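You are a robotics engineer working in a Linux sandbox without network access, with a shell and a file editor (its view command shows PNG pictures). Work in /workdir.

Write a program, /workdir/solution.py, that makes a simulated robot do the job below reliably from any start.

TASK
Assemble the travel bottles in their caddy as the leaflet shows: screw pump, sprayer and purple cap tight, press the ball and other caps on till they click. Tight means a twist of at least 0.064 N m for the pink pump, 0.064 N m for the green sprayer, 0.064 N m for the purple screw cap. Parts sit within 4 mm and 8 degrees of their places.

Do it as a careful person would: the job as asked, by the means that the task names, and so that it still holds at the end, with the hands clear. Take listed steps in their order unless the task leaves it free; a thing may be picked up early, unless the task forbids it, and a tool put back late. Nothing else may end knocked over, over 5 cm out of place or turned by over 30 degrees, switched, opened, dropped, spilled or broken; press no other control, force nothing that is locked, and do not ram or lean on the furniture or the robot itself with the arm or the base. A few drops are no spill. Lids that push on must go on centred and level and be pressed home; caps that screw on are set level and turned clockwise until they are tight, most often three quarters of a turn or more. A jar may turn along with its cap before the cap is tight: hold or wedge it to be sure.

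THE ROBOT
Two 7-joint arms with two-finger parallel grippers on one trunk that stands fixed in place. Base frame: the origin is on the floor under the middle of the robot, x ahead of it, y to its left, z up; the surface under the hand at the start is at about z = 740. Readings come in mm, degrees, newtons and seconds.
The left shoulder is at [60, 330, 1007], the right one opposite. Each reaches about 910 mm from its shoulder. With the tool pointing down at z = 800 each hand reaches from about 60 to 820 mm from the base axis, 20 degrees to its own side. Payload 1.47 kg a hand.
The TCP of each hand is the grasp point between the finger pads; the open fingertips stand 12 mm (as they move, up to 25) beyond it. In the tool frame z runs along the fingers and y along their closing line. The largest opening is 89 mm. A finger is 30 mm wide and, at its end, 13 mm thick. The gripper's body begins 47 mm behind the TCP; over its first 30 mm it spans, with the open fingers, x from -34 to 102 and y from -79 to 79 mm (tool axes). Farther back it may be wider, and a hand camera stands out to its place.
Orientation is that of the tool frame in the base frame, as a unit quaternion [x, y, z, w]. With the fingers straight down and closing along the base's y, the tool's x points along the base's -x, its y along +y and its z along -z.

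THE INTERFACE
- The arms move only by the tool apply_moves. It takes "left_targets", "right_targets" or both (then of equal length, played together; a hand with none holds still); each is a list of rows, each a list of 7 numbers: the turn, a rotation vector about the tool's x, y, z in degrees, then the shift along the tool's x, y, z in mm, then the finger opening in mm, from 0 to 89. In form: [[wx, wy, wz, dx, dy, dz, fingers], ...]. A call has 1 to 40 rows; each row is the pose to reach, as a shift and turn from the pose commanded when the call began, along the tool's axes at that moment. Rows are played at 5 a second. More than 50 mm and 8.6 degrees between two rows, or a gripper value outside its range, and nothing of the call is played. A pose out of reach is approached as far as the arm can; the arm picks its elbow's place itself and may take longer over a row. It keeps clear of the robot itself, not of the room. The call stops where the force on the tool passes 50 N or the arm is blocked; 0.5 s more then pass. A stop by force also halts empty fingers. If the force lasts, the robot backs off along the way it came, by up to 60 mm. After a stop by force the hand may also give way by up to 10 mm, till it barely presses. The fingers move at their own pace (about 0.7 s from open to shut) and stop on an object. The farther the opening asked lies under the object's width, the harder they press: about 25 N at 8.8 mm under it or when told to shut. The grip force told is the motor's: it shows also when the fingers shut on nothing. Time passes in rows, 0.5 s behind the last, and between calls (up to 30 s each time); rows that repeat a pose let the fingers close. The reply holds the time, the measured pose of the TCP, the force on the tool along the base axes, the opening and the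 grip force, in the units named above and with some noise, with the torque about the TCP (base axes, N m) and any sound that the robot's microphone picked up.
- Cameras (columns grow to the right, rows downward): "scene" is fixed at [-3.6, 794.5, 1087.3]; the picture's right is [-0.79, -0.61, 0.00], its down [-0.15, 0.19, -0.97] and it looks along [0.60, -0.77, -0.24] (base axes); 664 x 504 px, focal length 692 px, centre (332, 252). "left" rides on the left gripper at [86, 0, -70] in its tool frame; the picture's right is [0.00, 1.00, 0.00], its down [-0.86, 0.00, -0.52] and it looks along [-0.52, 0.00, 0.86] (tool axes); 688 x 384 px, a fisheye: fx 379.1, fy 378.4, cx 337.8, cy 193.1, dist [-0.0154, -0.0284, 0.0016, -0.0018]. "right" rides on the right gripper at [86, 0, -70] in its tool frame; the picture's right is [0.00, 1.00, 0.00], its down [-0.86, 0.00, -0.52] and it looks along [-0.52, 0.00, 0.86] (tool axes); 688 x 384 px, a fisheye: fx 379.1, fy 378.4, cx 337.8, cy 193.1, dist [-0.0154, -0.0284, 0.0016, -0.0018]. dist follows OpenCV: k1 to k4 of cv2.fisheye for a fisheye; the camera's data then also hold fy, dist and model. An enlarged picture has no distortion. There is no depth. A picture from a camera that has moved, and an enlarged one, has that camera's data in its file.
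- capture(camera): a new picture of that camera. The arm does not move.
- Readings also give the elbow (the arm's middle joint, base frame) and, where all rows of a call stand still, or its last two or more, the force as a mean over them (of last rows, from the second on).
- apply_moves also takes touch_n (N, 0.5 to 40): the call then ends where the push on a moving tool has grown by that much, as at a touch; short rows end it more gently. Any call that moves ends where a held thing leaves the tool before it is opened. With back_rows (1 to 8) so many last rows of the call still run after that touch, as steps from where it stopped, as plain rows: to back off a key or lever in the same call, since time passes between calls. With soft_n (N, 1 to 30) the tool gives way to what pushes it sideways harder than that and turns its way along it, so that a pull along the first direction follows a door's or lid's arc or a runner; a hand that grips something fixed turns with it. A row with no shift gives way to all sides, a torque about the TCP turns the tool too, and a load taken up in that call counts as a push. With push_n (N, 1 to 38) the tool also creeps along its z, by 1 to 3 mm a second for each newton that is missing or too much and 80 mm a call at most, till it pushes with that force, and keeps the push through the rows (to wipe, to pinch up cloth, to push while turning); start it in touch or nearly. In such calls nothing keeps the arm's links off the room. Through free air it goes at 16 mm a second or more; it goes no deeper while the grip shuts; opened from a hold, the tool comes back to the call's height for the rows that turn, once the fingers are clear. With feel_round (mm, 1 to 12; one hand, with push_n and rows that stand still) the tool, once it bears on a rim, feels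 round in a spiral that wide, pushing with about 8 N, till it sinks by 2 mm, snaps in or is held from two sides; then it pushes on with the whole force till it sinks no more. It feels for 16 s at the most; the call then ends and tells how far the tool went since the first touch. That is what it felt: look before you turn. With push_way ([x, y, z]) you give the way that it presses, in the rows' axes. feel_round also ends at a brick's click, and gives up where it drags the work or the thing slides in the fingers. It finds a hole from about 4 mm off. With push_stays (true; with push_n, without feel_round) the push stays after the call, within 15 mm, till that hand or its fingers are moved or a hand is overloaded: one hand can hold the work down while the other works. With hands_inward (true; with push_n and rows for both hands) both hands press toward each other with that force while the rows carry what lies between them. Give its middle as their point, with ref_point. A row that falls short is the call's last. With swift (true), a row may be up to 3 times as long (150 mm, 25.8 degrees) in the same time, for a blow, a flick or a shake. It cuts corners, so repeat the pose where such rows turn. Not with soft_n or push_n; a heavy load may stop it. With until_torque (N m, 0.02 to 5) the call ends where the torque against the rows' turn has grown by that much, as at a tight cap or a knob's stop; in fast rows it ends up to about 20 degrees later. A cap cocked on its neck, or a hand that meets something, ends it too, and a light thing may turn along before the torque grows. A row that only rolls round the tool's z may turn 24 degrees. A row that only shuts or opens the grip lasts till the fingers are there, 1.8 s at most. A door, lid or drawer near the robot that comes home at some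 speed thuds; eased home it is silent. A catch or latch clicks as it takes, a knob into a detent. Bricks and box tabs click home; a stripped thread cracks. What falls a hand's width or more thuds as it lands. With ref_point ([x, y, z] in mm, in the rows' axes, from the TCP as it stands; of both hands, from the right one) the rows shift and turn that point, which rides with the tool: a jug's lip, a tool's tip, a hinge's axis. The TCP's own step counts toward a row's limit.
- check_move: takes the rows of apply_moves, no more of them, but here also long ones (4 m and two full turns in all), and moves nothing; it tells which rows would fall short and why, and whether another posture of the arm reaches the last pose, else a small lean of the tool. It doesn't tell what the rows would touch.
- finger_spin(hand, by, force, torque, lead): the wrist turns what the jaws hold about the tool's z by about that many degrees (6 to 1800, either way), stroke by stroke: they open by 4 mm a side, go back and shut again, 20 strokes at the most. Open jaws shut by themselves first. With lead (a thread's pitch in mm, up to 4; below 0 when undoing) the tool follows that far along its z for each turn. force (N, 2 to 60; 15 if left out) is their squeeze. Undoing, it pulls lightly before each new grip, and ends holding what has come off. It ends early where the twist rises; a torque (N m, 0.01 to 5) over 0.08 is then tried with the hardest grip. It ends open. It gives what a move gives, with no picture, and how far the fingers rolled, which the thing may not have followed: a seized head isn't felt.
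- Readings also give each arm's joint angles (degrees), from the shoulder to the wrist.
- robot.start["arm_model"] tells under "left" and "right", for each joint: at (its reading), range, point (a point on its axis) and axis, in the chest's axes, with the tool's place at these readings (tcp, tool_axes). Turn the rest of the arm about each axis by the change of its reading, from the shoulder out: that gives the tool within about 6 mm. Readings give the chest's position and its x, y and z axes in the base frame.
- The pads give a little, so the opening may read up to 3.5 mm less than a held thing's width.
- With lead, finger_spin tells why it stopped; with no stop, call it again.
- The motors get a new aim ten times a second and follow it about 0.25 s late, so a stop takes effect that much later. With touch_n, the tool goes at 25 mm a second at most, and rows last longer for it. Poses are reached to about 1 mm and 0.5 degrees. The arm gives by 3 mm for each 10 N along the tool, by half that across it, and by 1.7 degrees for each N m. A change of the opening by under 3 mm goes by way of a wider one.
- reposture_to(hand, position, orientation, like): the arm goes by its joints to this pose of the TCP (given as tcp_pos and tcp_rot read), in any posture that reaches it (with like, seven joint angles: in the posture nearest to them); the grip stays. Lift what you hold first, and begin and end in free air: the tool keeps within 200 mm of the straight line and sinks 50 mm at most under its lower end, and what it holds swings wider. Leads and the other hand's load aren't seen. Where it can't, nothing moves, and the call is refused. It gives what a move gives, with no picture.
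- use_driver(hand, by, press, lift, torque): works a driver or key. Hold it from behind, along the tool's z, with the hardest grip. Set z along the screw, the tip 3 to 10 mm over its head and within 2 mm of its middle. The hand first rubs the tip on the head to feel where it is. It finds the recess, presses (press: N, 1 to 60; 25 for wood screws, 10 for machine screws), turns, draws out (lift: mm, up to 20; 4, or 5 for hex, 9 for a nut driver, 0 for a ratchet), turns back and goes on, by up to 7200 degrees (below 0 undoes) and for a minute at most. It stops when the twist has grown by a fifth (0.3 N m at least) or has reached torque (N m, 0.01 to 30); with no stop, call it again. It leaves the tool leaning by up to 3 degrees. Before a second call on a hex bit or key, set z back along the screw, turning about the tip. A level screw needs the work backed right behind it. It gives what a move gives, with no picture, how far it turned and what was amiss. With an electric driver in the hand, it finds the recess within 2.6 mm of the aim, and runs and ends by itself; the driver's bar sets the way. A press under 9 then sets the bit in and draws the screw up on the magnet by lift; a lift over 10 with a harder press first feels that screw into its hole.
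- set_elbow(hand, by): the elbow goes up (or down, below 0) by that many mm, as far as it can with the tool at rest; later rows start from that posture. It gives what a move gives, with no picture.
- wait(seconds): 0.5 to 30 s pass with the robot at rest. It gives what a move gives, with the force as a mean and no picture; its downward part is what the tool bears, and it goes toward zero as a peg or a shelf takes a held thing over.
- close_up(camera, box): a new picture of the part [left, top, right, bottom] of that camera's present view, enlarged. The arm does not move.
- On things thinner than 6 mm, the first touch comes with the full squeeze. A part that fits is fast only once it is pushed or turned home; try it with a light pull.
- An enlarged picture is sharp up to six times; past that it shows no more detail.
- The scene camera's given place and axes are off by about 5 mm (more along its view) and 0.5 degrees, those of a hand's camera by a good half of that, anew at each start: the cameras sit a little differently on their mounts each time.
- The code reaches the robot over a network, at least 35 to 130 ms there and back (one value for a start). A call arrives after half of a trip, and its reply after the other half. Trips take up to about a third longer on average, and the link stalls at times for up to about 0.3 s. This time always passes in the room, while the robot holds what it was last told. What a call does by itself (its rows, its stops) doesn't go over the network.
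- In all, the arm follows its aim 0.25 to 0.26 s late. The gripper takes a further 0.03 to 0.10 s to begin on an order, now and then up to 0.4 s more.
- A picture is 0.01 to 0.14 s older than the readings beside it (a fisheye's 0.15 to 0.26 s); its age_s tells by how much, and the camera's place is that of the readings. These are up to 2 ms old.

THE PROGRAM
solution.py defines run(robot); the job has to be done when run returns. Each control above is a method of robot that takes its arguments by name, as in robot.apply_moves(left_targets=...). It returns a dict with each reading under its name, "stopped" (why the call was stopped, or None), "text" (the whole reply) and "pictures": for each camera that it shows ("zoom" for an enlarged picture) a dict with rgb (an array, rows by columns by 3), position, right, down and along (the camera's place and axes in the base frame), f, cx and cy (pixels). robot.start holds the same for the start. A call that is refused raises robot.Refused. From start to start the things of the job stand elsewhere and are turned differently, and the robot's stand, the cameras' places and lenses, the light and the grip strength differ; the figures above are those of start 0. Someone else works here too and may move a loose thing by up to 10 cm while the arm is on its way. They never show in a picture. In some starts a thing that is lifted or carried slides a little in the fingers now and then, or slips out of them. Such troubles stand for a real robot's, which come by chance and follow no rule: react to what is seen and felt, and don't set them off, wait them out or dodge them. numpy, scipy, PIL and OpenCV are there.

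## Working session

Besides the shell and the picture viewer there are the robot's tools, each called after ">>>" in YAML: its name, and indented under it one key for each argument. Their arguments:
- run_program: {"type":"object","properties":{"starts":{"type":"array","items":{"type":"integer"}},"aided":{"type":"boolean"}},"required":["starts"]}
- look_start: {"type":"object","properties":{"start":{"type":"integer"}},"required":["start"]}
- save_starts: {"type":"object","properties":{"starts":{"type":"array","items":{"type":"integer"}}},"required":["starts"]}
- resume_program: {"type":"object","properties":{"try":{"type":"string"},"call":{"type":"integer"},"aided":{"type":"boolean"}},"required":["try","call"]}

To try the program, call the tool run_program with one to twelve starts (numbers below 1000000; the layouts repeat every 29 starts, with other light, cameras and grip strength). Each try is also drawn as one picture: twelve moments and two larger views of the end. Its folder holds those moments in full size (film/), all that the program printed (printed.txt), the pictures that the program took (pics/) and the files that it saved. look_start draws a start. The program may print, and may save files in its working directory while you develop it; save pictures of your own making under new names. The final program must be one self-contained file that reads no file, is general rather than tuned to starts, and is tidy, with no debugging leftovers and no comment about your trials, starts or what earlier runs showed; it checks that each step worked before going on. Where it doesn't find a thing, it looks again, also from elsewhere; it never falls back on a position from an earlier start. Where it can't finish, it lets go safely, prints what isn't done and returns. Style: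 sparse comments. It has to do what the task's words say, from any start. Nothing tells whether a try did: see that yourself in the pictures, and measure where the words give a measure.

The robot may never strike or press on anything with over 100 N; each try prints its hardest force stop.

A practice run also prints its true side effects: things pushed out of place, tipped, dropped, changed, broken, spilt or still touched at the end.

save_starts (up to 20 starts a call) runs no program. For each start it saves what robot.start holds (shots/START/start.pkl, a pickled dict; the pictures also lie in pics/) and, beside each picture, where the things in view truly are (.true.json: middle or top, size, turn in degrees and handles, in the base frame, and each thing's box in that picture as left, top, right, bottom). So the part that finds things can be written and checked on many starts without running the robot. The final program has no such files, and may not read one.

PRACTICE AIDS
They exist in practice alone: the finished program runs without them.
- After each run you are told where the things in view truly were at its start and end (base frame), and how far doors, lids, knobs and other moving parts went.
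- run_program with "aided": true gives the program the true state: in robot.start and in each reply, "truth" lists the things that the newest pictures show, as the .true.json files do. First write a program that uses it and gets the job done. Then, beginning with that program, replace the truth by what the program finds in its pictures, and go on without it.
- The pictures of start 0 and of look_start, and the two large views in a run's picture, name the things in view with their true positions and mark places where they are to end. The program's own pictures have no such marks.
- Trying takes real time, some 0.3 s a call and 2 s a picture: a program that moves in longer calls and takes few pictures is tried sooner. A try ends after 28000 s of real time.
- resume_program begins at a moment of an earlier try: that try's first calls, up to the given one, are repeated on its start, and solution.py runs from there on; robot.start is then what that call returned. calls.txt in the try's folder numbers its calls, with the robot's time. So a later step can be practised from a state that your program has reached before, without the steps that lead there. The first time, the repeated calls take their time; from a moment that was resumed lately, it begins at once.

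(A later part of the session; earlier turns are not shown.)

View /workdir/dev/v.png

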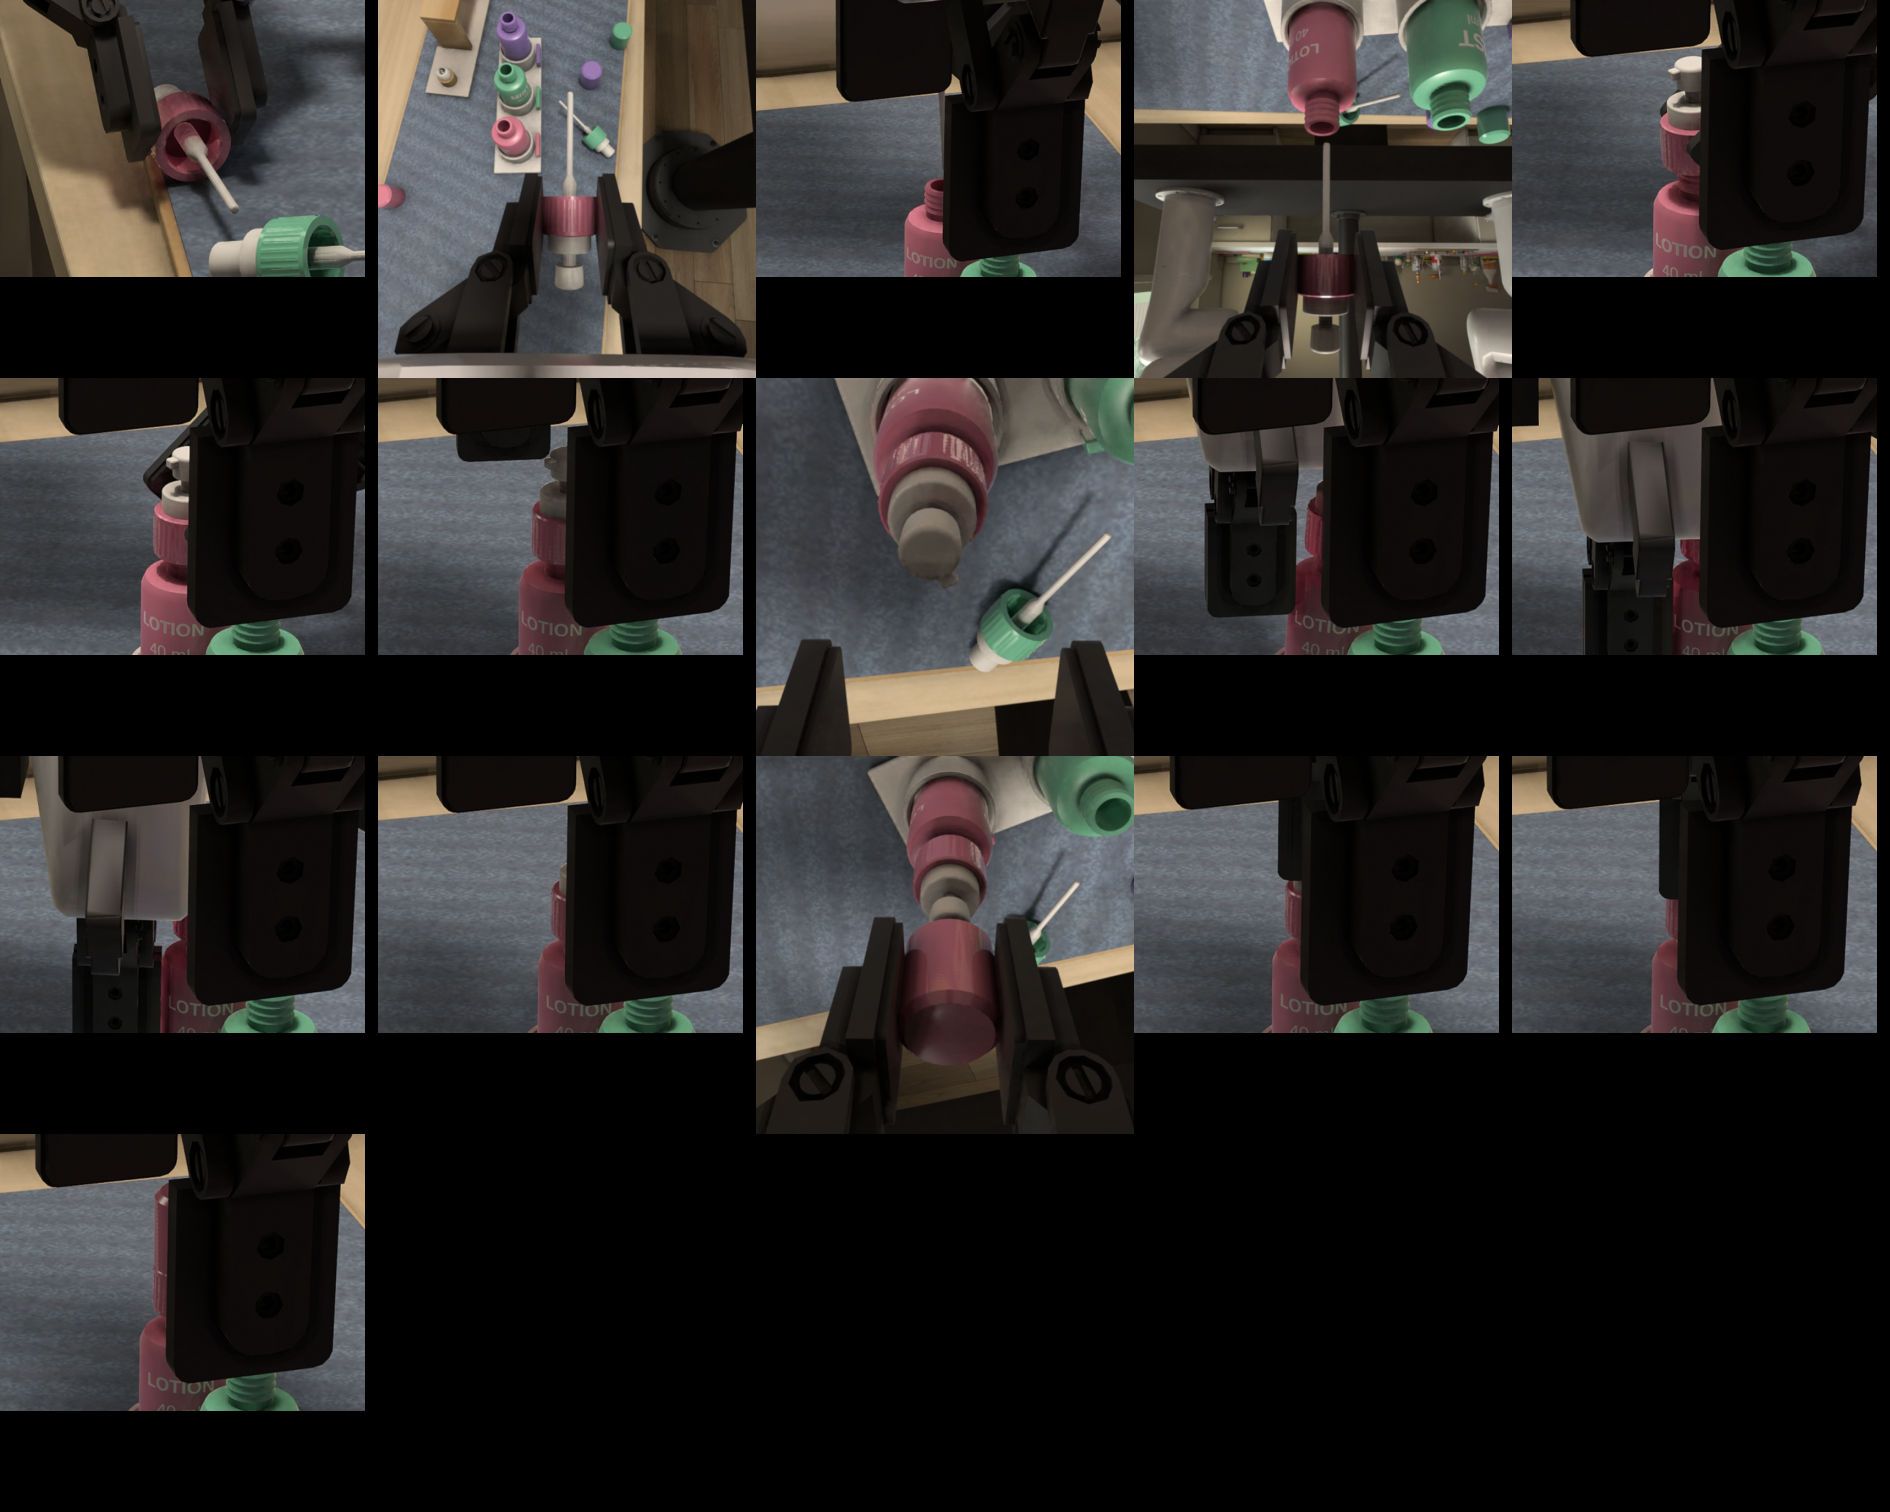

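```bash
cd /workdir
cat > dev/p1_arm.py <<'E'
"""Assembles the travel bottle set: bottles into the caddy, pump, sprayer, ball, screw cap, press caps."""
import time

import cv2
import numpy as np
from scipy import ndimage
from scipy.optimize import least_squares
from scipy.spatial.transform import Rotation

UP = np.array([0.0, 0.0, 1.0])
DOWN_TOOL = np.diag([-1.0, 1.0, -1.0])
LENS = np.array([86.0, 0.0, -70.0])
LENS_AXES = np.array([[0.0, 1.0, 0.0], [-0.855, 0.0, -0.5186], [-0.5186, 0.0, 0.855]])
ARM_REACH = 636.0


class Trouble(Exception):
    """A step did not go as planned."""


def unit(v):
    v = np.asarray(v, float)
    return v / np.maximum(np.linalg.norm(v, axis=-1, keepdims=True), 1e-9)


def turn(rotvec):
    return Rotation.from_rotvec(rotvec, degrees=True).as_matrix()


def rotvec(matrix):
    return Rotation.from_matrix(matrix).as_rotvec(degrees=True)


def heading(degrees):
    a = np.radians(degrees)
    return np.stack([np.cos(a), np.sin(a), np.zeros_like(a)], -1)


def bearing(v):
    return np.degrees(np.arctan2(v[..., 1], v[..., 0]))


def wrap(degrees):
    return (degrees + 180.0) % 360.0 - 180.0


def angle(a, b):
    return np.degrees(np.arccos(np.clip(np.sum(unit(a) * unit(b), -1), -1, 1)))


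def swing(a, b):
    """Rotation vector of the shortest turn from direction a to direction b."""
    return unit(np.cross(a, b)) * np.asarray(angle(a, b))[..., None]


def attitude(yaw, lean=(0.0, 0.0, 0.0)):
    """Tool axes: pointing down with the camera towards the bearing yaw, then leant by a rotation vector."""
    return turn(lean) @ turn(np.multiply.outer(np.asarray(yaw) - 180.0, UP)) @ DOWN_TOOL


def yaw_and_lean(R):
    lean = swing(-UP, R[..., :, 2])
    return bearing(np.einsum('...ji,...j->...i', turn(lean), R[..., :, 0])), lean


def fingertip(opening):
    """How far the fingertips stand beyond the TCP; they swing on 55 mm links."""
    return np.sqrt(55.0 ** 2 - (opening / 2 - 9.0) ** 2) - 30.0


class Arm:
    def __init__(self, job, side):
        self.job, self.robot, self.side = job, job.robot, side
        self.sign = 1.0 if side == 'left' else -1.0
        start = self.robot.start
        self.shoulder = np.array(start['chest position']) + start['arm_model'][side]['point'][0]
        self.aim_p, self.aim_R = self.pose()
        self.opening = 89.0
        self.mount = np.zeros(6)

    def reading(self, name):
        return self.job.reply[f'{self.side}_{name}']

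    def pose(self):
        return np.array(self.reading('tcp_pos')), Rotation.from_quat(self.reading('tcp_rot')).as_matrix()

    def outward(self, p):
        return bearing(np.asarray(p) - self.shoulder)

    def stretch(self, p, R):
        """Distance from the shoulder to the wrist for a tool pose."""
        z = R[..., :, 2]
        d = p - 247.0 * z - self.shoulder
        along = np.sum(d * z, -1)
        across = np.linalg.norm(d - along[..., None] * z, axis=-1)
        return np.hypot(across - 76.0, along)

    def wrist(self, p, R, near=0.0):
        """The camera's bearing from the outward direction; the last joint ends at about half a turn."""
        return near + wrap(yaw_and_lean(R)[0] - self.outward(p) - near)

    def wrist_now(self):
        return self.wrist(self.aim_p, self.aim_R, self.sign * self.reading('joint angles')[6])

    def path(self, goals, step=48.0):
        """Poses from the present aim through the goals, never turning through the last joint's stop."""
        p0, R0, w0 = self.aim_p, self.aim_R, self.wrist_now()
        poses = []
        for p1, R1 in goals:
            w1 = self.wrist(p1, R1, w0)
            if abs(w1) > 172 and abs(w1) > abs(w0) + 5:
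                w1 = wrap(w1)
            yaw0, yaw1 = self.outward(p0) + w0, self.outward(p1) + w1
            lean0, lean1 = yaw_and_lean(R0)[1], yaw_and_lean(R1)[1]
            tilt = np.linalg.norm(lean1 - lean0)
            n = int(max(np.linalg.norm(p1 - p0) / step, tilt / 6.0)) + 1
            spare = np.sqrt(max((8.0 * n) ** 2 - tilt ** 2, 0.0)) * (1.0 if tilt < 1 else 0.7)
            roll = np.sign(yaw1 - yaw0) * max(abs(yaw1 - yaw0) - spare, 0.0)
            if abs(roll) > 16:
                rolls = int(abs(roll) / 23.0) + 1
            else:
                n, roll, rolls = n + int(np.ceil(abs(roll) / 4.0)), 0.0, 0
            first = p0[2] >= p1[2] - 20 and abs(w1) < abs(w0) or p0[2] > p1[2] + 20
            if first:
                poses += [(p0, attitude(yaw0 + roll * k / rolls, lean0)) for k in range(1, rolls + 1)]
            a, b = (yaw0 + roll, yaw1) if first else (yaw0, yaw1 - roll)
            for t in np.arange(1, n + 1) / n:
                poses.append((p0 + t * (p1 - p0), attitude(a + t * (b - a), lean0 + t * (lean1 - lean0))))
            if not first:
                poses += [(p1, attitude(b + roll * k / rolls, lean1)) for k in range(1, rolls + 1)]
            p0, R0, w0 = p1, R1, w1
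        return poses

    def rows(self, poses):
        return [[*rotvec(self.aim_R.T @ R).tolist(), *(self.aim_R.T @ (p - self.aim_p)).tolist(), float(self.opening)]
                for p, R in poses]

    def can_follow(self, poses):
        picked = poses[::-(len(poses) // 40 + 1)][::-1]
        try:
            reply = self.robot.check_move(**{f'{self.side}_targets': self.rows(picked)})
        except self.robot.Refused:
            return False
        return 'fall short' not in reply['text']

    def play(self, poses, **options):
        """Runs the poses; returns why they were cut short, or None."""
        for k in range(0, len(poses), 40):
            chunk = poses[k:k + 40]
            reply = self.job.call('apply_moves', **{f'{self.side}_targets': self.rows(chunk)}, **options)
            cut = self.arrived(chunk[-1], reply, 'push_n' in options)
            if cut:
                return cut
        return None

    def arrived(self, goal, reply, pushed=False):
        """Keeps track of the commanded pose, which the rows of the next call start from."""
        p, R = self.pose()
        cut = reply['stopped'] or ('out of reach' if f'{self.side} hand out of reach' in reply['text'] else None)
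        self.aim_p, self.aim_R = goal
        if cut or pushed:
            self.aim_p = p
            if angle(R[:, 0], self.aim_R[:, 0]) > 0.5 or angle(R[:, 2], self.aim_R[:, 2]) > 1.0:
                self.aim_R = R
        elif np.linalg.norm(self.reading('contact_force')) < 2.5:
            miss = p - self.aim_p
            self.aim_p = self.aim_p + np.where(abs(miss) > 3.0, 0.8, 0.2) * miss
            slant = rotvec(R @ self.aim_R.T)
            self.aim_R = turn(slant * (1.0 if np.linalg.norm(slant) > 1.0 else 0.3)) @ self.aim_R
        return cut

    def go(self, p=None, R=None, step=48.0, **options):
        goal = (self.aim_p if p is None else np.asarray(p, float), self.aim_R if R is None else R)
        return self.play(self.path([goal], step), **options)

    def grip(self, opening):
        self.opening = opening
        self.play([(self.aim_p, self.aim_R)])
        return self.reading('width')
E
cat > dev/collect.py <<'E'
import sys,pickle,time
exec(open('/workdir/dev/p1_arm.py').read())
class Job:
    def __init__(s,robot):
        s.robot=robot; s.reply=robot.start; s.arms=[Arm(s,'left'),Arm(s,'right')]; s.data=[]
    def call(s,name,**k):
        r=getattr(s.robot,name)(**k)
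        if 'left_tcp_pos' in r: s.reply=r
        extra=[l for l in r['text'].split('\n') if not l.startswith(('left_','right_','chest','time','left joints','right joints'))]
        print(name,r.get('time'),[len(v) for a,v in k.items() if 'targets' in a],extra)
        return r
    def together(s,goals):
        paths=[a.path([g]) for a,g in zip(s.arms,goals)]
        n=max(map(len,paths)); paths=[p+p[-1:]*(n-len(p)) for p in paths]
        r=s.call('apply_moves',**{a.side+'_targets':a.rows(p) for a,p in zip(s.arms,paths)})
        for a,p in zip(s.arms,paths): a.arrived(p[-1],r)
    def keep(s,tag,arm,r,key):
        pic=dict(r['pictures'][key]); pic['rgb']=cv2.imencode('.png',pic['rgb'])[1]
        s.data.append(dict(tag=tag,side=arm.side,pic=pic,pose=arm.pose(),width=arm.reading('width'),truth=r.get('truth'),joints=arm.reading('joint angles')))
    def zoom(s,tag,arm,P,half):
        p,R=arm.pose(); v=LENS_AXES@(R.T@(P-p)-LENS); r=np.hypot(*v[:2]); u=379*np.arctan2(r,v[2])*v[:2]/r+[344,192]; a=379*half/np.linalg.norm(v)
        time.sleep(.2)
        s.keep(tag,arm,s.robot.close_up(camera=arm.side,box=[int(max(0,u[0]-a)),int(max(0,u[1]-a)),int(min(688,u[0]+a)),int(min(384,u[1]+a))]),'zoom')
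def run(robot):
    t0=time.time(); J=Job(robot); T={t['name']:t for t in robot.start['truth']}
    for a in J.arms: J.keep('start',a,robot.start,a.side)
    for x,y,z,w,lean in ((400,300,1060,-125,0),(560,330,1040,-60,0),(600,170,1060,0,0),(400,170,1060,0,30),(330,200,1000,95,0)):
        goals=[]
        for a in J.arms:
            p=np.array([x,y*a.sign,z],float); yaw=a.outward(p)+w*a.sign if w else 0
            if w==-125: yaw=-150*a.sign
            if w==-60: yaw=-90*a.sign
            if w==95: yaw=90*a.sign
            goals.append((p,attitude(yaw,-lean*heading(np.array(yaw+90.)))))
        J.together(goals); time.sleep(.2)
        for a in J.arms:
            r=robot.capture(camera=a.side); J.keep('survey',a,r,a.side); print(a.pose()[0],a.reading('joint angles'))
            T.update({t['name']:t for t in r['truth']})
    def park(a): a.play(a.path([(np.r_[a.aim_p[:2],1000],a.aim_R),(np.array([300,420*a.sign,1050.]),attitude(20*a.sign))]))
    names=['white bottle caddy','pink travel bottle','green travel bottle','purple travel bottle','pink pump','green sprayer','white roller ball','purple screw cap','pink bottle cap','green bottle cap']
    park(J.arms[1])
    for a in J.arms:
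        for n in sorted(names,key=lambda n:-a.sign*T[n]['centre'][1]):
            P=np.array(T[n]['centre'])
            if (P[1]>0)!=(a.sign>0): continue
            o=a.outward(P); p=np.r_[P[:2],905]
            far=np.linalg.norm(p-a.shoulder)
            if far>660: p=p-(far-660)*heading(o)
            p[0]=min(p[0],T['blue felt board']['centre'][0]+150)
            half=110 if 'caddy' in n else 70
            a.go(p,attitude(o-70*a.sign)); J.zoom(n,a,P,half)
            p=p-60*heading(o)+[0,0,-15]
            a.go(p,attitude(o-120*a.sign)); J.zoom(n,a,P,half)
        park(a)
    pickle.dump(J.data,open('data.pkl','wb')); print('real',t0,time.time())
E
cp dev/collect.py solution.py
```

```text
(no output)
```

>>> run_program:
  starts: [29,31,32,35]
  aided: true

```text
start 29: the program ran to its end; ended at 72 s after 58 calls; force stops 0; side effects: none; picture: runs/013_start29/film.png
truly, at the start (base frame, mm): white bottle caddy middle [445.0, 234.0, 762.0], turned -1.0 degrees; pink travel bottle middle [592.0, 358.0, 786.0], turned -120.0 degrees; green travel bottle middle [703.0, 155.0, 759.0], turned 91.0 degrees; purple travel bottle middle [410.0, 19.0, 786.0], turned -157.0 degrees; pink pump middle [406.0, 148.0, 762.0], turned 6.0 degrees; pink bottle cap middle [410.0, 83.0, 762.0], turned 64.0 degrees; green sprayer middle [533.0, -2.0, 760.0], turned -67.0 degrees; green bottle cap middle [556.0, 135.0, 761.0], turned -71.0 degrees; white roller ball middle [604.0, 52.0, 769.0], turned -94.0 degrees; purple screw cap middle [617.0, 187.0, 763.0], turned -42.0 degrees; wooden pump rack middle [599.0, -23.0, 780.0], turned -94.0 degrees; lilac t-shirt middle [647.0, 598.0, 788.0]; white washing basket middle [625.0, 590.0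, 785.0], turned -180.0 degrees; blue felt board middle [524.0, 142.0, 744.0], turned -94.0 degrees; folded lilac t-shirt middle [569.0, -384.0, 769.0], turned -89.0 degrees; folded lilac t-shirt middle [586.0, -379.0, 749.0], turned -91.0 degrees
truly, at the end (base frame, mm): white bottle caddy middle [445.0, 234.0, 762.0], turned -1.0 degrees; pink travel bottle middle [592.0, 358.0, 786.0], turned -120.0 degrees; green travel bottle middle [703.0, 155.0, 759.0], turned 91.0 degrees; purple travel bottle middle [410.0, 19.0, 786.0], turned -157.0 degrees; pink pump middle [406.0, 148.0, 762.0], turned 6.0 degrees; pink bottle cap middle [410.0, 83.0, 762.0], turned 64.0 degrees; green sprayer middle [533.0, -2.0, 760.0], turned -67.0 degrees; green bottle cap middle [556.0, 135.0, 761.0], turned -71.0 degrees; white roller ball middle [604.0, 52.0, 769.0], turned -94.0 degrees; purple screw cap middle [617.0, 187.0, 763.0], turned -42.0 degrees; folded lilac t-shirt middle [569.0, -384.0, 769.0], turned -89.0 degrees; folded lilac t-shirt middle [586.0, -379.0, 749.0], turned -91.0 degrees
apply_moves 4.2 [17, 17] []
[ 399.6  298.5 1059.5] [47.9, -33.3, -32.2, 126.7, -17.0, 82.6, -127.7]
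[ 397.4 -299.6 1060.8] [17.0, -27.9, -9.2, 127.5, -4.4, 80.0, -140.6]
apply_moves 7.2 [6, 6] []
[ 561.5  329.6 1041.5] [36.2, 5.3, -37.9, 99.7, 3.2, 76.1, -92.3]
[ 560.5 -331.2 1040.2] [6.8, 4.3, -7.2, 99.8, 0.4, 76.1, -90.5]
apply_moves 10.3 [7, 7] []
[ 599.2  170.8 1060.5] [46.0, 20.6, -37.9, 79.4, 12.5, 84.2, 8.5]
[ 600.2 -169.1 1060.5] [19.1, 17.6, -3.2, 79.1, 0.9, 83.3, 16.0]
apply_moves 13.0 [5, 5] []
[ 400.6  169.8 1059.8] [52.9, -41.7, -15.2, 144.7, -35.1, 56.4, 54.2]
[ 400.8 -169.8 1060.6] [23.2, -41.0, 7.7, 146.6, -12.9, 48.5, 36.6]
apply_moves 15.8 [9, 9] []
[ 331.   199.4 1000.1] [38.1, -35.6, -10.1, 142.6, -6.0, 72.8, 121.6]
[ 330.8 -200.9 1000.3] [4.9, -37.1, 16.5, 142.7, 10.4, 73.3, 104.9]
apply_moves 18.4 [8] []
apply_moves 22.0 [12] []
apply_moves 23.8 [4] []
apply_moves 25.7 [5] []
apply_moves 27.5 [4] []
apply_moves 30.0 [8] []
apply_moves 31.8 [4] []
apply_moves 34.4 [5] []
apply_moves 36.8 [4] []
apply_moves 38.8 [5] []
apply_moves 40.5 [4] []
apply_moves 42.7 [6] []
apply_moves 44.4 [4] []
apply_moves 46.8 [7] []
apply_moves 48.5 [4] []
apply_moves 51.3 [9] []
apply_moves 53.0 [4] []
apply_moves 55.0 [5] []
apply_moves 56.6 [4] []
apply_moves 61.0 [17] []
apply_moves 64.9 [13] []
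apply_moves 67.3 [4] []
apply_moves 71.6 [17] []
real 1797842016.2383568 1797842154.7362611

start 31: the program ran to its end; ended at 72 s after 58 calls; force stops 0; side effects: none; picture: runs/013_start31/film.png
truly, at the start (base frame, mm): white bottle caddy middle [472.0, 387.0, 762.0], turned 17.0 degrees; pink travel bottle middle [266.0, 236.0, 786.0], turned 15.0 degrees; green travel bottle middle [456.0, 184.0, 786.0], turned 100.0 degrees; purple travel bottle middle [324.0, 53.0, 786.0], turned -103.0 degrees; pink pump middle [298.0, -74.0, 761.0], turned 102.0 degrees; pink bottle cap middle [448.0, 101.0, 762.0], turned 14.0 degrees; green sprayer middle [287.0, -46.0, 766.0], turned -140.0 degrees; green bottle cap middle [214.0, 24.0, 753.0], turned -110.0 degrees; white roller ball middle [475.0, 42.0, 769.0], turned -91.0 degrees; purple screw cap middle [384.0, 133.0, 763.0], turned 88.0 degrees; wooden pump rack middle [473.0, -34.0, 780.0], turned -91.0 degrees; blue felt board middle [391.0, 128.0, 744.0], turned -91.0 degrees; lilac t-shirt middle [497.0, 598.0, 788.0]; white washing basket middle [475.0, 590.0, 785.0], turned -180.0 degrees; travel bottle leaflet middle [716.0, 130.0, 873.0], turned -91.0 degrees; folded lilac t-shirt middle [419.0, -384.0, 769.0], turned -89.0 degrees
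truly, at the end (base frame, mm): white bottle caddy middle [472.0, 387.0, 762.0], turned 17.0 degrees; pink travel bottle middle [266.0, 236.0, 786.0], turned 15.0 degrees; green travel bottle middle [456.0, 184.0, 786.0], turned 100.0 degrees; purple travel bottle middle [324.0, 53.0, 786.0], turned -103.0 degrees; pink pump middle [298.0, -74.0, 761.0], turned 102.0 degrees; pink bottle cap middle [448.0, 101.0, 762.0], turned 14.0 degrees; green sprayer middle [287.0, -46.0, 766.0], turned -140.0 degrees; green bottle cap middle [214.0, 24.0, 753.0], turned -110.0 degrees; white roller ball middle [475.0, 42.0, 769.0], turned -91.0 degrees; purple screw cap middle [384.0, 133.0, 763.0], turned 88.0 degrees; folded lilac t-shirt middle [419.0, -384.0, 769.0], turned -89.0 degrees; folded lilac t-shirt middle [436.0, -379.0, 749.0], turned -91.0 degrees; lilac t-shirt middle [497.0, 598.0, 788.0]; white washing basket middle [475.0, 590.0, 785.0], turned -180.0 degrees; blue felt board middle [391.0, 128.0, 744.0], turned -91.0 degrees
apply_moves 3.9 [16, 16] []
[ 400.1  301.1 1060.2] [33.2, -29.6, -21.9, 127.0, -10.6, 80.7, -134.7]
[ 400.7 -300.  1060.4] [13.0, -27.1, -6.2, 127.2, -3.0, 79.6, -142.3]
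apply_moves 7.0 [6, 6] []
[ 559.3  328.4 1040.8] [22.0, 4.1, -22.7, 100.4, 1.6, 75.8, -90.9]
[ 558.4 -329.9 1042. ] [3.3, 3.6, -3.4, 100.4, 0.2, 75.9, -90.1]
apply_moves 10.3 [7, 7] []
[ 601.2  171.1 1061.8] [33.5, 18.8, -21.7, 78.7, 6.8, 83.9, 12.0]
[ 598.3 -170.7 1062.6] [15.8, 17.4, 0.9, 79.0, -0.3, 83.9, 16.7]
apply_moves 13.4 [6, 6] []
[ 399.7  167.  1060.1] [37.8, -40.1, -3.5, 145.6, -24.1, 51.6, 46.0]
[ 400.5 -171.7 1058.4] [19.7, -41.5, 10.3, 147.1, -9.8, 47.8, 34.0]
apply_moves 16.8 [9, 9] []
[330.1 201.2 999.2] [21.3, -35.5, 3.3, 143.1, 2.1, 72.2, 113.6]
[ 329.6 -200.3 1001.7] [-0.4, -38.1, 20.7, 142.2, 13.1, 74.5, 102.8]
apply_moves 19.5 [8] []
apply_moves 22.4 [11] []
apply_moves 24.2 [4] []
apply_moves 26.2 [5] []
apply_moves 28.1 [4] []
apply_moves 30.9 [8] []
apply_moves 32.8 [4] []
apply_moves 34.5 [3] []
apply_moves 36.3 [4] []
apply_moves 39.1 [5] []
apply_moves 41.7 [4] []
apply_moves 43.9 [6] []
apply_moves 45.8 [4] []
apply_moves 48.1 [6] []
apply_moves 50.1 [4] []
apply_moves 52.2 [5] []
apply_moves 54.4 [4] []
apply_moves 59.2 [18] []
apply_moves 62.2 [12] []
apply_moves 64.1 [4] []
apply_moves 65.9 [4] []
apply_moves 67.7 [4] []
apply_moves 72.1 [16] []
real 1797842019.216443 1797842154.0854468

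start 32: the program ran to its end; ended at 69 s after 58 calls; force stops 0; side effects: none; picture: runs/013_start32/film.png
truly, at the start (base frame, mm): white bottle caddy middle [356.0, -64.0, 762.0], turned -101.0 degrees; pink travel bottle middle [667.0, 166.0, 757.0], turned 88.0 degrees; green travel bottle middle [518.0, 315.0, 778.0], turned -157.0 degrees; purple travel bottle middle [662.0, -16.0, 778.0], turned 171.0 degrees; pink pump middle [627.0, -15.0, 765.0], turned 71.0 degrees; pink bottle cap middle [325.0, 97.0, 754.0], turned 67.0 degrees; green sprayer middle [645.0, 101.0, 758.0], turned -11.0 degrees; green bottle cap middle [488.0, -269.0, 761.0], turned 166.0 degrees; white roller ball middle [570.0, -75.0, 769.0], turned -90.0 degrees; purple screw cap middle [331.0, -228.0, 755.0], turned -168.0 degrees; wooden pump rack middle [570.0, -150.0, 780.0], turned -90.0 degrees; blue felt board middle [485.0, 10.0, 744.0], turned -90.0 degrees
truly, at the end (base frame, mm): white bottle caddy middle [356.0, -64.0, 762.0], turned -101.0 degrees; pink travel bottle middle [667.0, 166.0, 757.0], turned 88.0 degrees; green travel bottle middle [518.0, 315.0, 778.0], turned -157.0 degrees; purple travel bottle middle [662.0, -16.0, 778.0], turned 171.0 degrees; pink pump middle [627.0, -15.0, 765.0], turned 71.0 degrees; pink bottle cap middle [325.0, 97.0, 754.0], turned 67.0 degrees; green sprayer middle [645.0, 101.0, 758.0], turned -11.0 degrees; green bottle cap middle [488.0, -269.0, 761.0], turned 166.0 degrees; white roller ball middle [570.0, -75.0, 769.0], turned -90.0 degrees; purple screw cap middle [331.0, -228.0, 755.0], turned -168.0 degrees; folded lilac t-shirt middle [519.0, -484.0, 769.0], turned -89.0 degrees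; folded lilac t-shirt middle [536.0, -479.0, 749.0], turned -91.0 degrees; white washing basket middle [575.0, 490.0, 785.0], turned -180.0 degrees; lilac t-shirt middle [597.0, 498.0, 788.0]
apply_moves 1.7 [5, 5] []
[ 400.1  299.5 1060. ] [27.8, -28.3, -17.8, 126.9, -8.2, 80.5, -136.4]
[ 397.9 -302.2 1060.5] [44.3, -32.6, -29.8, 126.8, -15.7, 82.5, -129.2]
apply_moves 4.8 [6, 6] []
[ 561.7  329.  1040.6] [17.1, 4.4, -17.7, 99.9, 1.5, 75.7, -91.2]
[ 560.9 -328.9 1040.9] [32.8, 4.9, -34.1, 100.0, 2.6, 75.8, -91.9]
apply_moves 8.2 [7, 7] []
[ 599.4  172.3 1061.4] [26.9, 17.4, -13.2, 79.8, 3.8, 83.2, 13.7]
[ 598.6 -172.8 1059.8] [43.3, 19.5, -34.3, 80.1, 11.1, 83.5, 9.3]
apply_moves 10.3 [5, 5] []
[ 400.7  169.1 1061. ] [33.1, -40.5, -0.1, 146.2, -21.1, 50.2, 43.4]
[ 399.2 -171.7 1060. ] [49.4, -42.0, -12.8, 145.5, -33.0, 55.1, 52.3]
apply_moves 13.4 [9, 9] []
[326.5 199.5 999. ] [15.8, -36.3, 8.3, 143.3, 5.2, 72.8, 110.9]
[ 330.3 -199.3 1001.6] [33.7, -35.3, -6.3, 142.4, -4.0, 72.9, 119.8]
apply_moves 16.1 [8] []
apply_moves 19.7 [11] []
apply_moves 21.6 [4] []
apply_moves 24.3 [5] []
apply_moves 26.9 [4] []
apply_moves 28.7 [4] []
apply_moves 30.6 [4] []
apply_moves 32.8 [6] []
apply_moves 34.6 [4] []
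apply_moves 38.8 [16] []
apply_moves 41.3 [9] []
apply_moves 43.1 [4] []
apply_moves 45.5 [7] []
apply_moves 47.6 [4] []
apply_moves 50.2 [8] []
apply_moves 52.0 [4] []
apply_moves 54.0 [5] []
apply_moves 55.9 [4] []
apply_moves 59.0 [10] []
apply_moves 61.1 [4] []
apply_moves 62.9 [4] []
apply_moves 64.8 [4] []
apply_moves 69.2 [17] []
real 1797842014.8512385 1797842151.6119063

start 35: the program ran to its end; ended at 70 s after 58 calls; force stops 0; side effects: none; picture: runs/013_start35/film.png
truly, at the start (base frame, mm): white bottle caddy middle [482.0, 1.0, 762.0], turned -115.0 degrees; pink travel bottle middle [780.0, 13.0, 757.0], turned -91.0 degrees; green travel bottle middle [566.0, 222.0, 786.0], turned 167.0 degrees; purple travel bottle middle [632.0, 338.0, 780.0], turned 157.0 degrees; pink pump middle [646.0, -236.0, 769.0], turned 6.0 degrees; pink bottle cap middle [506.0, -244.0, 762.0], turned 96.0 degrees; green sprayer middle [493.0, -122.0, 766.0], turned -172.0 degrees; green bottle cap middle [699.0, 64.0, 761.0], turned 59.0 degrees; white roller ball middle [681.0, -58.0, 769.0], turned -90.0 degrees; purple screw cap middle [604.0, -46.0, 763.0], turned -86.0 degrees; blue felt board middle [597.0, 27.0, 744.0], turned -90.0 degrees; wooden pump rack middle [681.0, -134.0, 780.0], turned -90.0 degrees; folded lilac t-shirt middle [619.0, -484.0, 769.0], turned -89.0 degrees
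truly, at the end (base frame, mm): white bottle caddy middle [482.0, 1.0, 762.0], turned -115.0 degrees; pink travel bottle middle [780.0, 13.0, 757.0], turned -91.0 degrees; green travel bottle middle [566.0, 222.0, 786.0], turned 167.0 degrees; purple travel bottle middle [632.0, 338.0, 780.0], turned 157.0 degrees; pink pump middle [646.0, -236.0, 769.0], turned 6.0 degrees; pink bottle cap middle [506.0, -244.0, 762.0], turned 96.0 degrees; green sprayer middle [493.0, -122.0, 766.0], turned -172.0 degrees; green bottle cap middle [699.0, 64.0, 761.0], turned 59.0 degrees; white roller ball middle [681.0, -58.0, 769.0], turned -90.0 degrees; purple screw cap middle [604.0, -46.0, 763.0], turned -86.0 degrees; folded lilac t-shirt middle [619.0, -484.0, 769.0], turned -89.0 degrees; folded lilac t-shirt middle [636.0, -479.0, 749.0], turned -91.0 degrees
apply_moves 1.8 [5, 5] []
[ 399.6  299.4 1059.7] [28.2, -28.5, -17.9, 127.1, -8.6, 80.4, -136.2]
[ 399.6 -299.8 1060.3] [76.6, -48.8, -47.3, 124.6, -33.3, 92.6, -110.5]
apply_moves 5.0 [6, 6] []
[ 559.9  330.4 1039. ] [17.6, 4.2, -18.4, 100.3, 1.4, 75.7, -91.1]
[ 559.7 -329.4 1040.5] [107.5, -17.9, -97.3, 99.9, -18.3, 78.2, -76.5]
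apply_moves 8.4 [7, 7] []
[ 599.6  169.7 1060.1] [31.3, 18.2, -18.5, 79.4, 5.7, 83.4, 13.0]
[ 600.2 -171.4 1060.9] [153.0, -27.9, -120.0, 78.3, -24.0, 87.3, 31.0]
apply_moves 10.8 [6, 6] []
[ 400.8  170.7 1059.3] [37.3, -40.4, -3.7, 146.0, -24.0, 51.2, 45.3]
[ 399.9 -171.7 1059.8] [157.7, 57.8, -139.0, 145.4, 34.0, 55.3, -0.4]
apply_moves 14.5 [9, 9] []
[ 330.1  198.9 1000.7] [20.0, -35.4, 4.9, 142.8, 2.9, 72.4, 113.3]
[ 329.8 -199.3  999.7] [136.7, 60.5, -133.2, 139.5, 39.7, 90.7, 74.9]
apply_moves 17.3 [8] []
apply_moves 21.3 [13] []
apply_moves 23.9 [4] []
apply_moves 26.3 [7] []
apply_moves 28.2 [4] []
apply_moves 30.2 [5] []
apply_moves 32.2 [4] []
apply_moves 34.0 [4] []
apply_moves 35.8 [4] []
apply_moves 37.9 [5] []
apply_moves 39.9 [4] []
apply_moves 44.3 [17] []
apply_moves 46.9 [9] []
apply_moves 48.9 [4] []
apply_moves 51.5 [8] []
apply_moves 53.4 [4] []
apply_moves 55.4 [5] []
apply_moves 57.2 [4] []
apply_moves 60.2 [9] []
apply_moves 62.0 [4] []
apply_moves 64.0 [4] []
apply_moves 65.8 [4] []
apply_moves 70.2 [17] []
real 1797842033.2878675 1797842170.15016
```

```bash
cd /workdir; for d in $(ls -d runs/* | tail -4); do tail -n 1 $d/printed.txt; done; cut -c1-200 $d/printed.txt | head -50
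```

```text
real 1797842016.2383568 1797842154.7362611
real 1797842019.216443 1797842154.0854468
real 1797842014.8512385 1797842151.6119063
real 1797842033.2878675 1797842170.15016
apply_moves 1.8 [5, 5] []
[ 399.6  299.4 1059.7] [28.2, -28.5, -17.9, 127.1, -8.6, 80.4, -136.2]
[ 399.6 -299.8 1060.3] [76.6, -48.8, -47.3, 124.6, -33.3, 92.6, -110.5]
apply_moves 5.0 [6, 6] []
[ 559.9  330.4 1039. ] [17.6, 4.2, -18.4, 100.3, 1.4, 75.7, -91.1]
[ 559.7 -329.4 1040.5] [107.5, -17.9, -97.3, 99.9, -18.3, 78.2, -76.5]
apply_moves 8.4 [7, 7] []
[ 599.6  169.7 1060.1] [31.3, 18.2, -18.5, 79.4, 5.7, 83.4, 13.0]
[ 600.2 -171.4 1060.9] [153.0, -27.9, -120.0, 78.3, -24.0, 87.3, 31.0]
apply_moves 10.8 [6, 6] []
[ 400.8  170.7 1059.3] [37.3, -40.4, -3.7, 146.0, -24.0, 51.2, 45.3]
[ 399.9 -171.7 1059.8] [157.7, 57.8, -139.0, 145.4, 34.0, 55.3, -0.4]
apply_moves 14.5 [9, 9] []
[ 330.1  198.9 1000.7] [20.0, -35.4, 4.9, 142.8, 2.9, 72.4, 113.3]
[ 329.8 -199.3  999.7] [136.7, 60.5, -133.2, 139.5, 39.7, 90.7, 74.9]
apply_moves 17.3 [8] []
apply_moves 21.3 [13] []
apply_moves 23.9 [4] []
apply_moves 26.3 [7] []
apply_moves 28.2 [4] []
apply_moves 30.2 [5] []
apply_moves 32.2 [4] []
apply_moves 34.0 [4] []
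apply_moves 35.8 [4] []
apply_moves 37.9 [5] []
apply_moves 39.9 [4] []
apply_moves 44.3 [17] []
apply_moves 46.9 [9] []
apply_moves 48.9 [4] []
apply_moves 51.5 [8] []
apply_moves 53.4 [4] []
apply_moves 55.4 [5] []
apply_moves 57.2 [4] []
apply_moves 60.2 [9] []
apply_moves 62.0 [4] []
apply_moves 64.0 [4] []
apply_moves 65.8 [4] []
apply_moves 70.2 [17] []
real 1797842033.2878675 1797842170.15016
```

```bash
cd /workdir && ls -la . dev runs
```

```text
.:
total 32
drwxr-xr-x  7 agent agent 4096 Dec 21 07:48 .
drwxr-xr-x 22 root  root  4096 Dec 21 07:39 ..
drwxr-xr-x  3 agent agent 4096 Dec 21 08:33 dev
drwxr-xr-x  2 agent agent 4096 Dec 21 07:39 pics
drwxr-xr-x 16 agent agent 4096 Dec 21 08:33 runs
drwxr-xr-x 31 agent agent 4096 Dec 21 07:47 shots
-rw-r--r--  1 agent agent 3348 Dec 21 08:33 solution.py
drwxr-xr-x  3 agent agent 4096 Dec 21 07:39 start0

dev:
total 38812
drwxr-xr-x 3 agent agent    4096 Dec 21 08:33 .
drwxr-xr-x 7 agent agent    4096 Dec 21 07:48 ..
drwxr-xr-x 2 agent agent    4096 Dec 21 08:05 __pycache__
-rw-r--r-- 1 agent agent     662 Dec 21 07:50 cat.py
-rw-r--r-- 1 agent agent    3348 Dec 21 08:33 collect.py
-rw-r--r-- 1 agent agent    3829 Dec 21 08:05 lib0.py
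-rw-r--r-- 1 agent agent 2966748 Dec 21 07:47 m_left_0.png
-rw-r--r-- 1 agent agent 3089197 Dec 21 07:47 m_left_16.png
-rw-r--r-- 1 agent agent 1890292 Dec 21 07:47 m_left_24.png
-rw-r--r-- 1 agent agent 2967092 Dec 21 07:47 m_left_8.png
-rw-r--r-- 1 agent agent 2926752 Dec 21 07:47 m_right_0.png
-rw-r--r-- 1 agent agent 2982915 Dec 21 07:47 m_right_16.png
-rw-r--r-- 1 agent agent 1808602 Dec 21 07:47 m_right_24.png
-rw-r--r-- 1 agent agent 2940808 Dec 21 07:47 m_right_8.png
-rw-r--r-- 1 agent agent 2842263 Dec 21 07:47 m_scene_0.png
-rw-r--r-- 1 agent agent 2844491 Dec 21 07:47 m_scene_12.png
-rw-r--r-- 1 agent agent 2974725 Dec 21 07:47 m_scene_18.png
-rw-r--r-- 1 agent agent 2435336 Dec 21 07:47 m_scene_24.png
-rw-r--r-- 1 agent agent 3019717 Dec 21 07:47 m_scene_6.png
-rw-r--r-- 1 agent agent     676 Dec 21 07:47 mont.py
-rw-r--r-- 1 agent agent    6981 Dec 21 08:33 p1_arm.py
-rw-r--r-- 1 agent agent    1547 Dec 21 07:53 rect.py
-rw-r--r-- 1 agent agent 2261999 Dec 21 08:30 v.png
-rw-r--r-- 1 agent agent 1713544 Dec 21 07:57 v1.png

runs:
total 64
drwxr-xr-x 16 agent agent 4096 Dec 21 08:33 .
drwxr-xr-x  7 agent agent 4096 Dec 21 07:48 ..
drwxr-xr-x  3 agent agent 4096 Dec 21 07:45 002_start1
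drwxr-xr-x  4 agent agent 4096 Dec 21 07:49 004_start0
drwxr-xr-x  4 agent agent 4096 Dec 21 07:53 005_start4
drwxr-xr-x  4 agent agent 4096 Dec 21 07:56 006_start4
drwxr-xr-x  4 agent agent 4096 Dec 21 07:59 007_start4
drwxr-xr-x  4 agent agent 4096 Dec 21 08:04 008_start4
drwxr-xr-x  4 agent agent 4096 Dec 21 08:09 009_start4
drwxr-xr-x  4 agent agent 4096 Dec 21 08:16 010_start4
drwxr-xr-x  4 agent agent 4096 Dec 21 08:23 011_start4
drwxr-xr-x  4 agent agent 4096 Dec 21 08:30 012_start4
drwxr-xr-x  4 agent agent 4096 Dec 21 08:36 013_start29
drwxr-xr-x  4 agent agent 4096 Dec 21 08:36 013_start31
drwxr-xr-x  4 agent agent 4096 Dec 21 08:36 013_start32
drwxr-xr-x  4 agent agent 4096 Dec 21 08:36 013_start35
```

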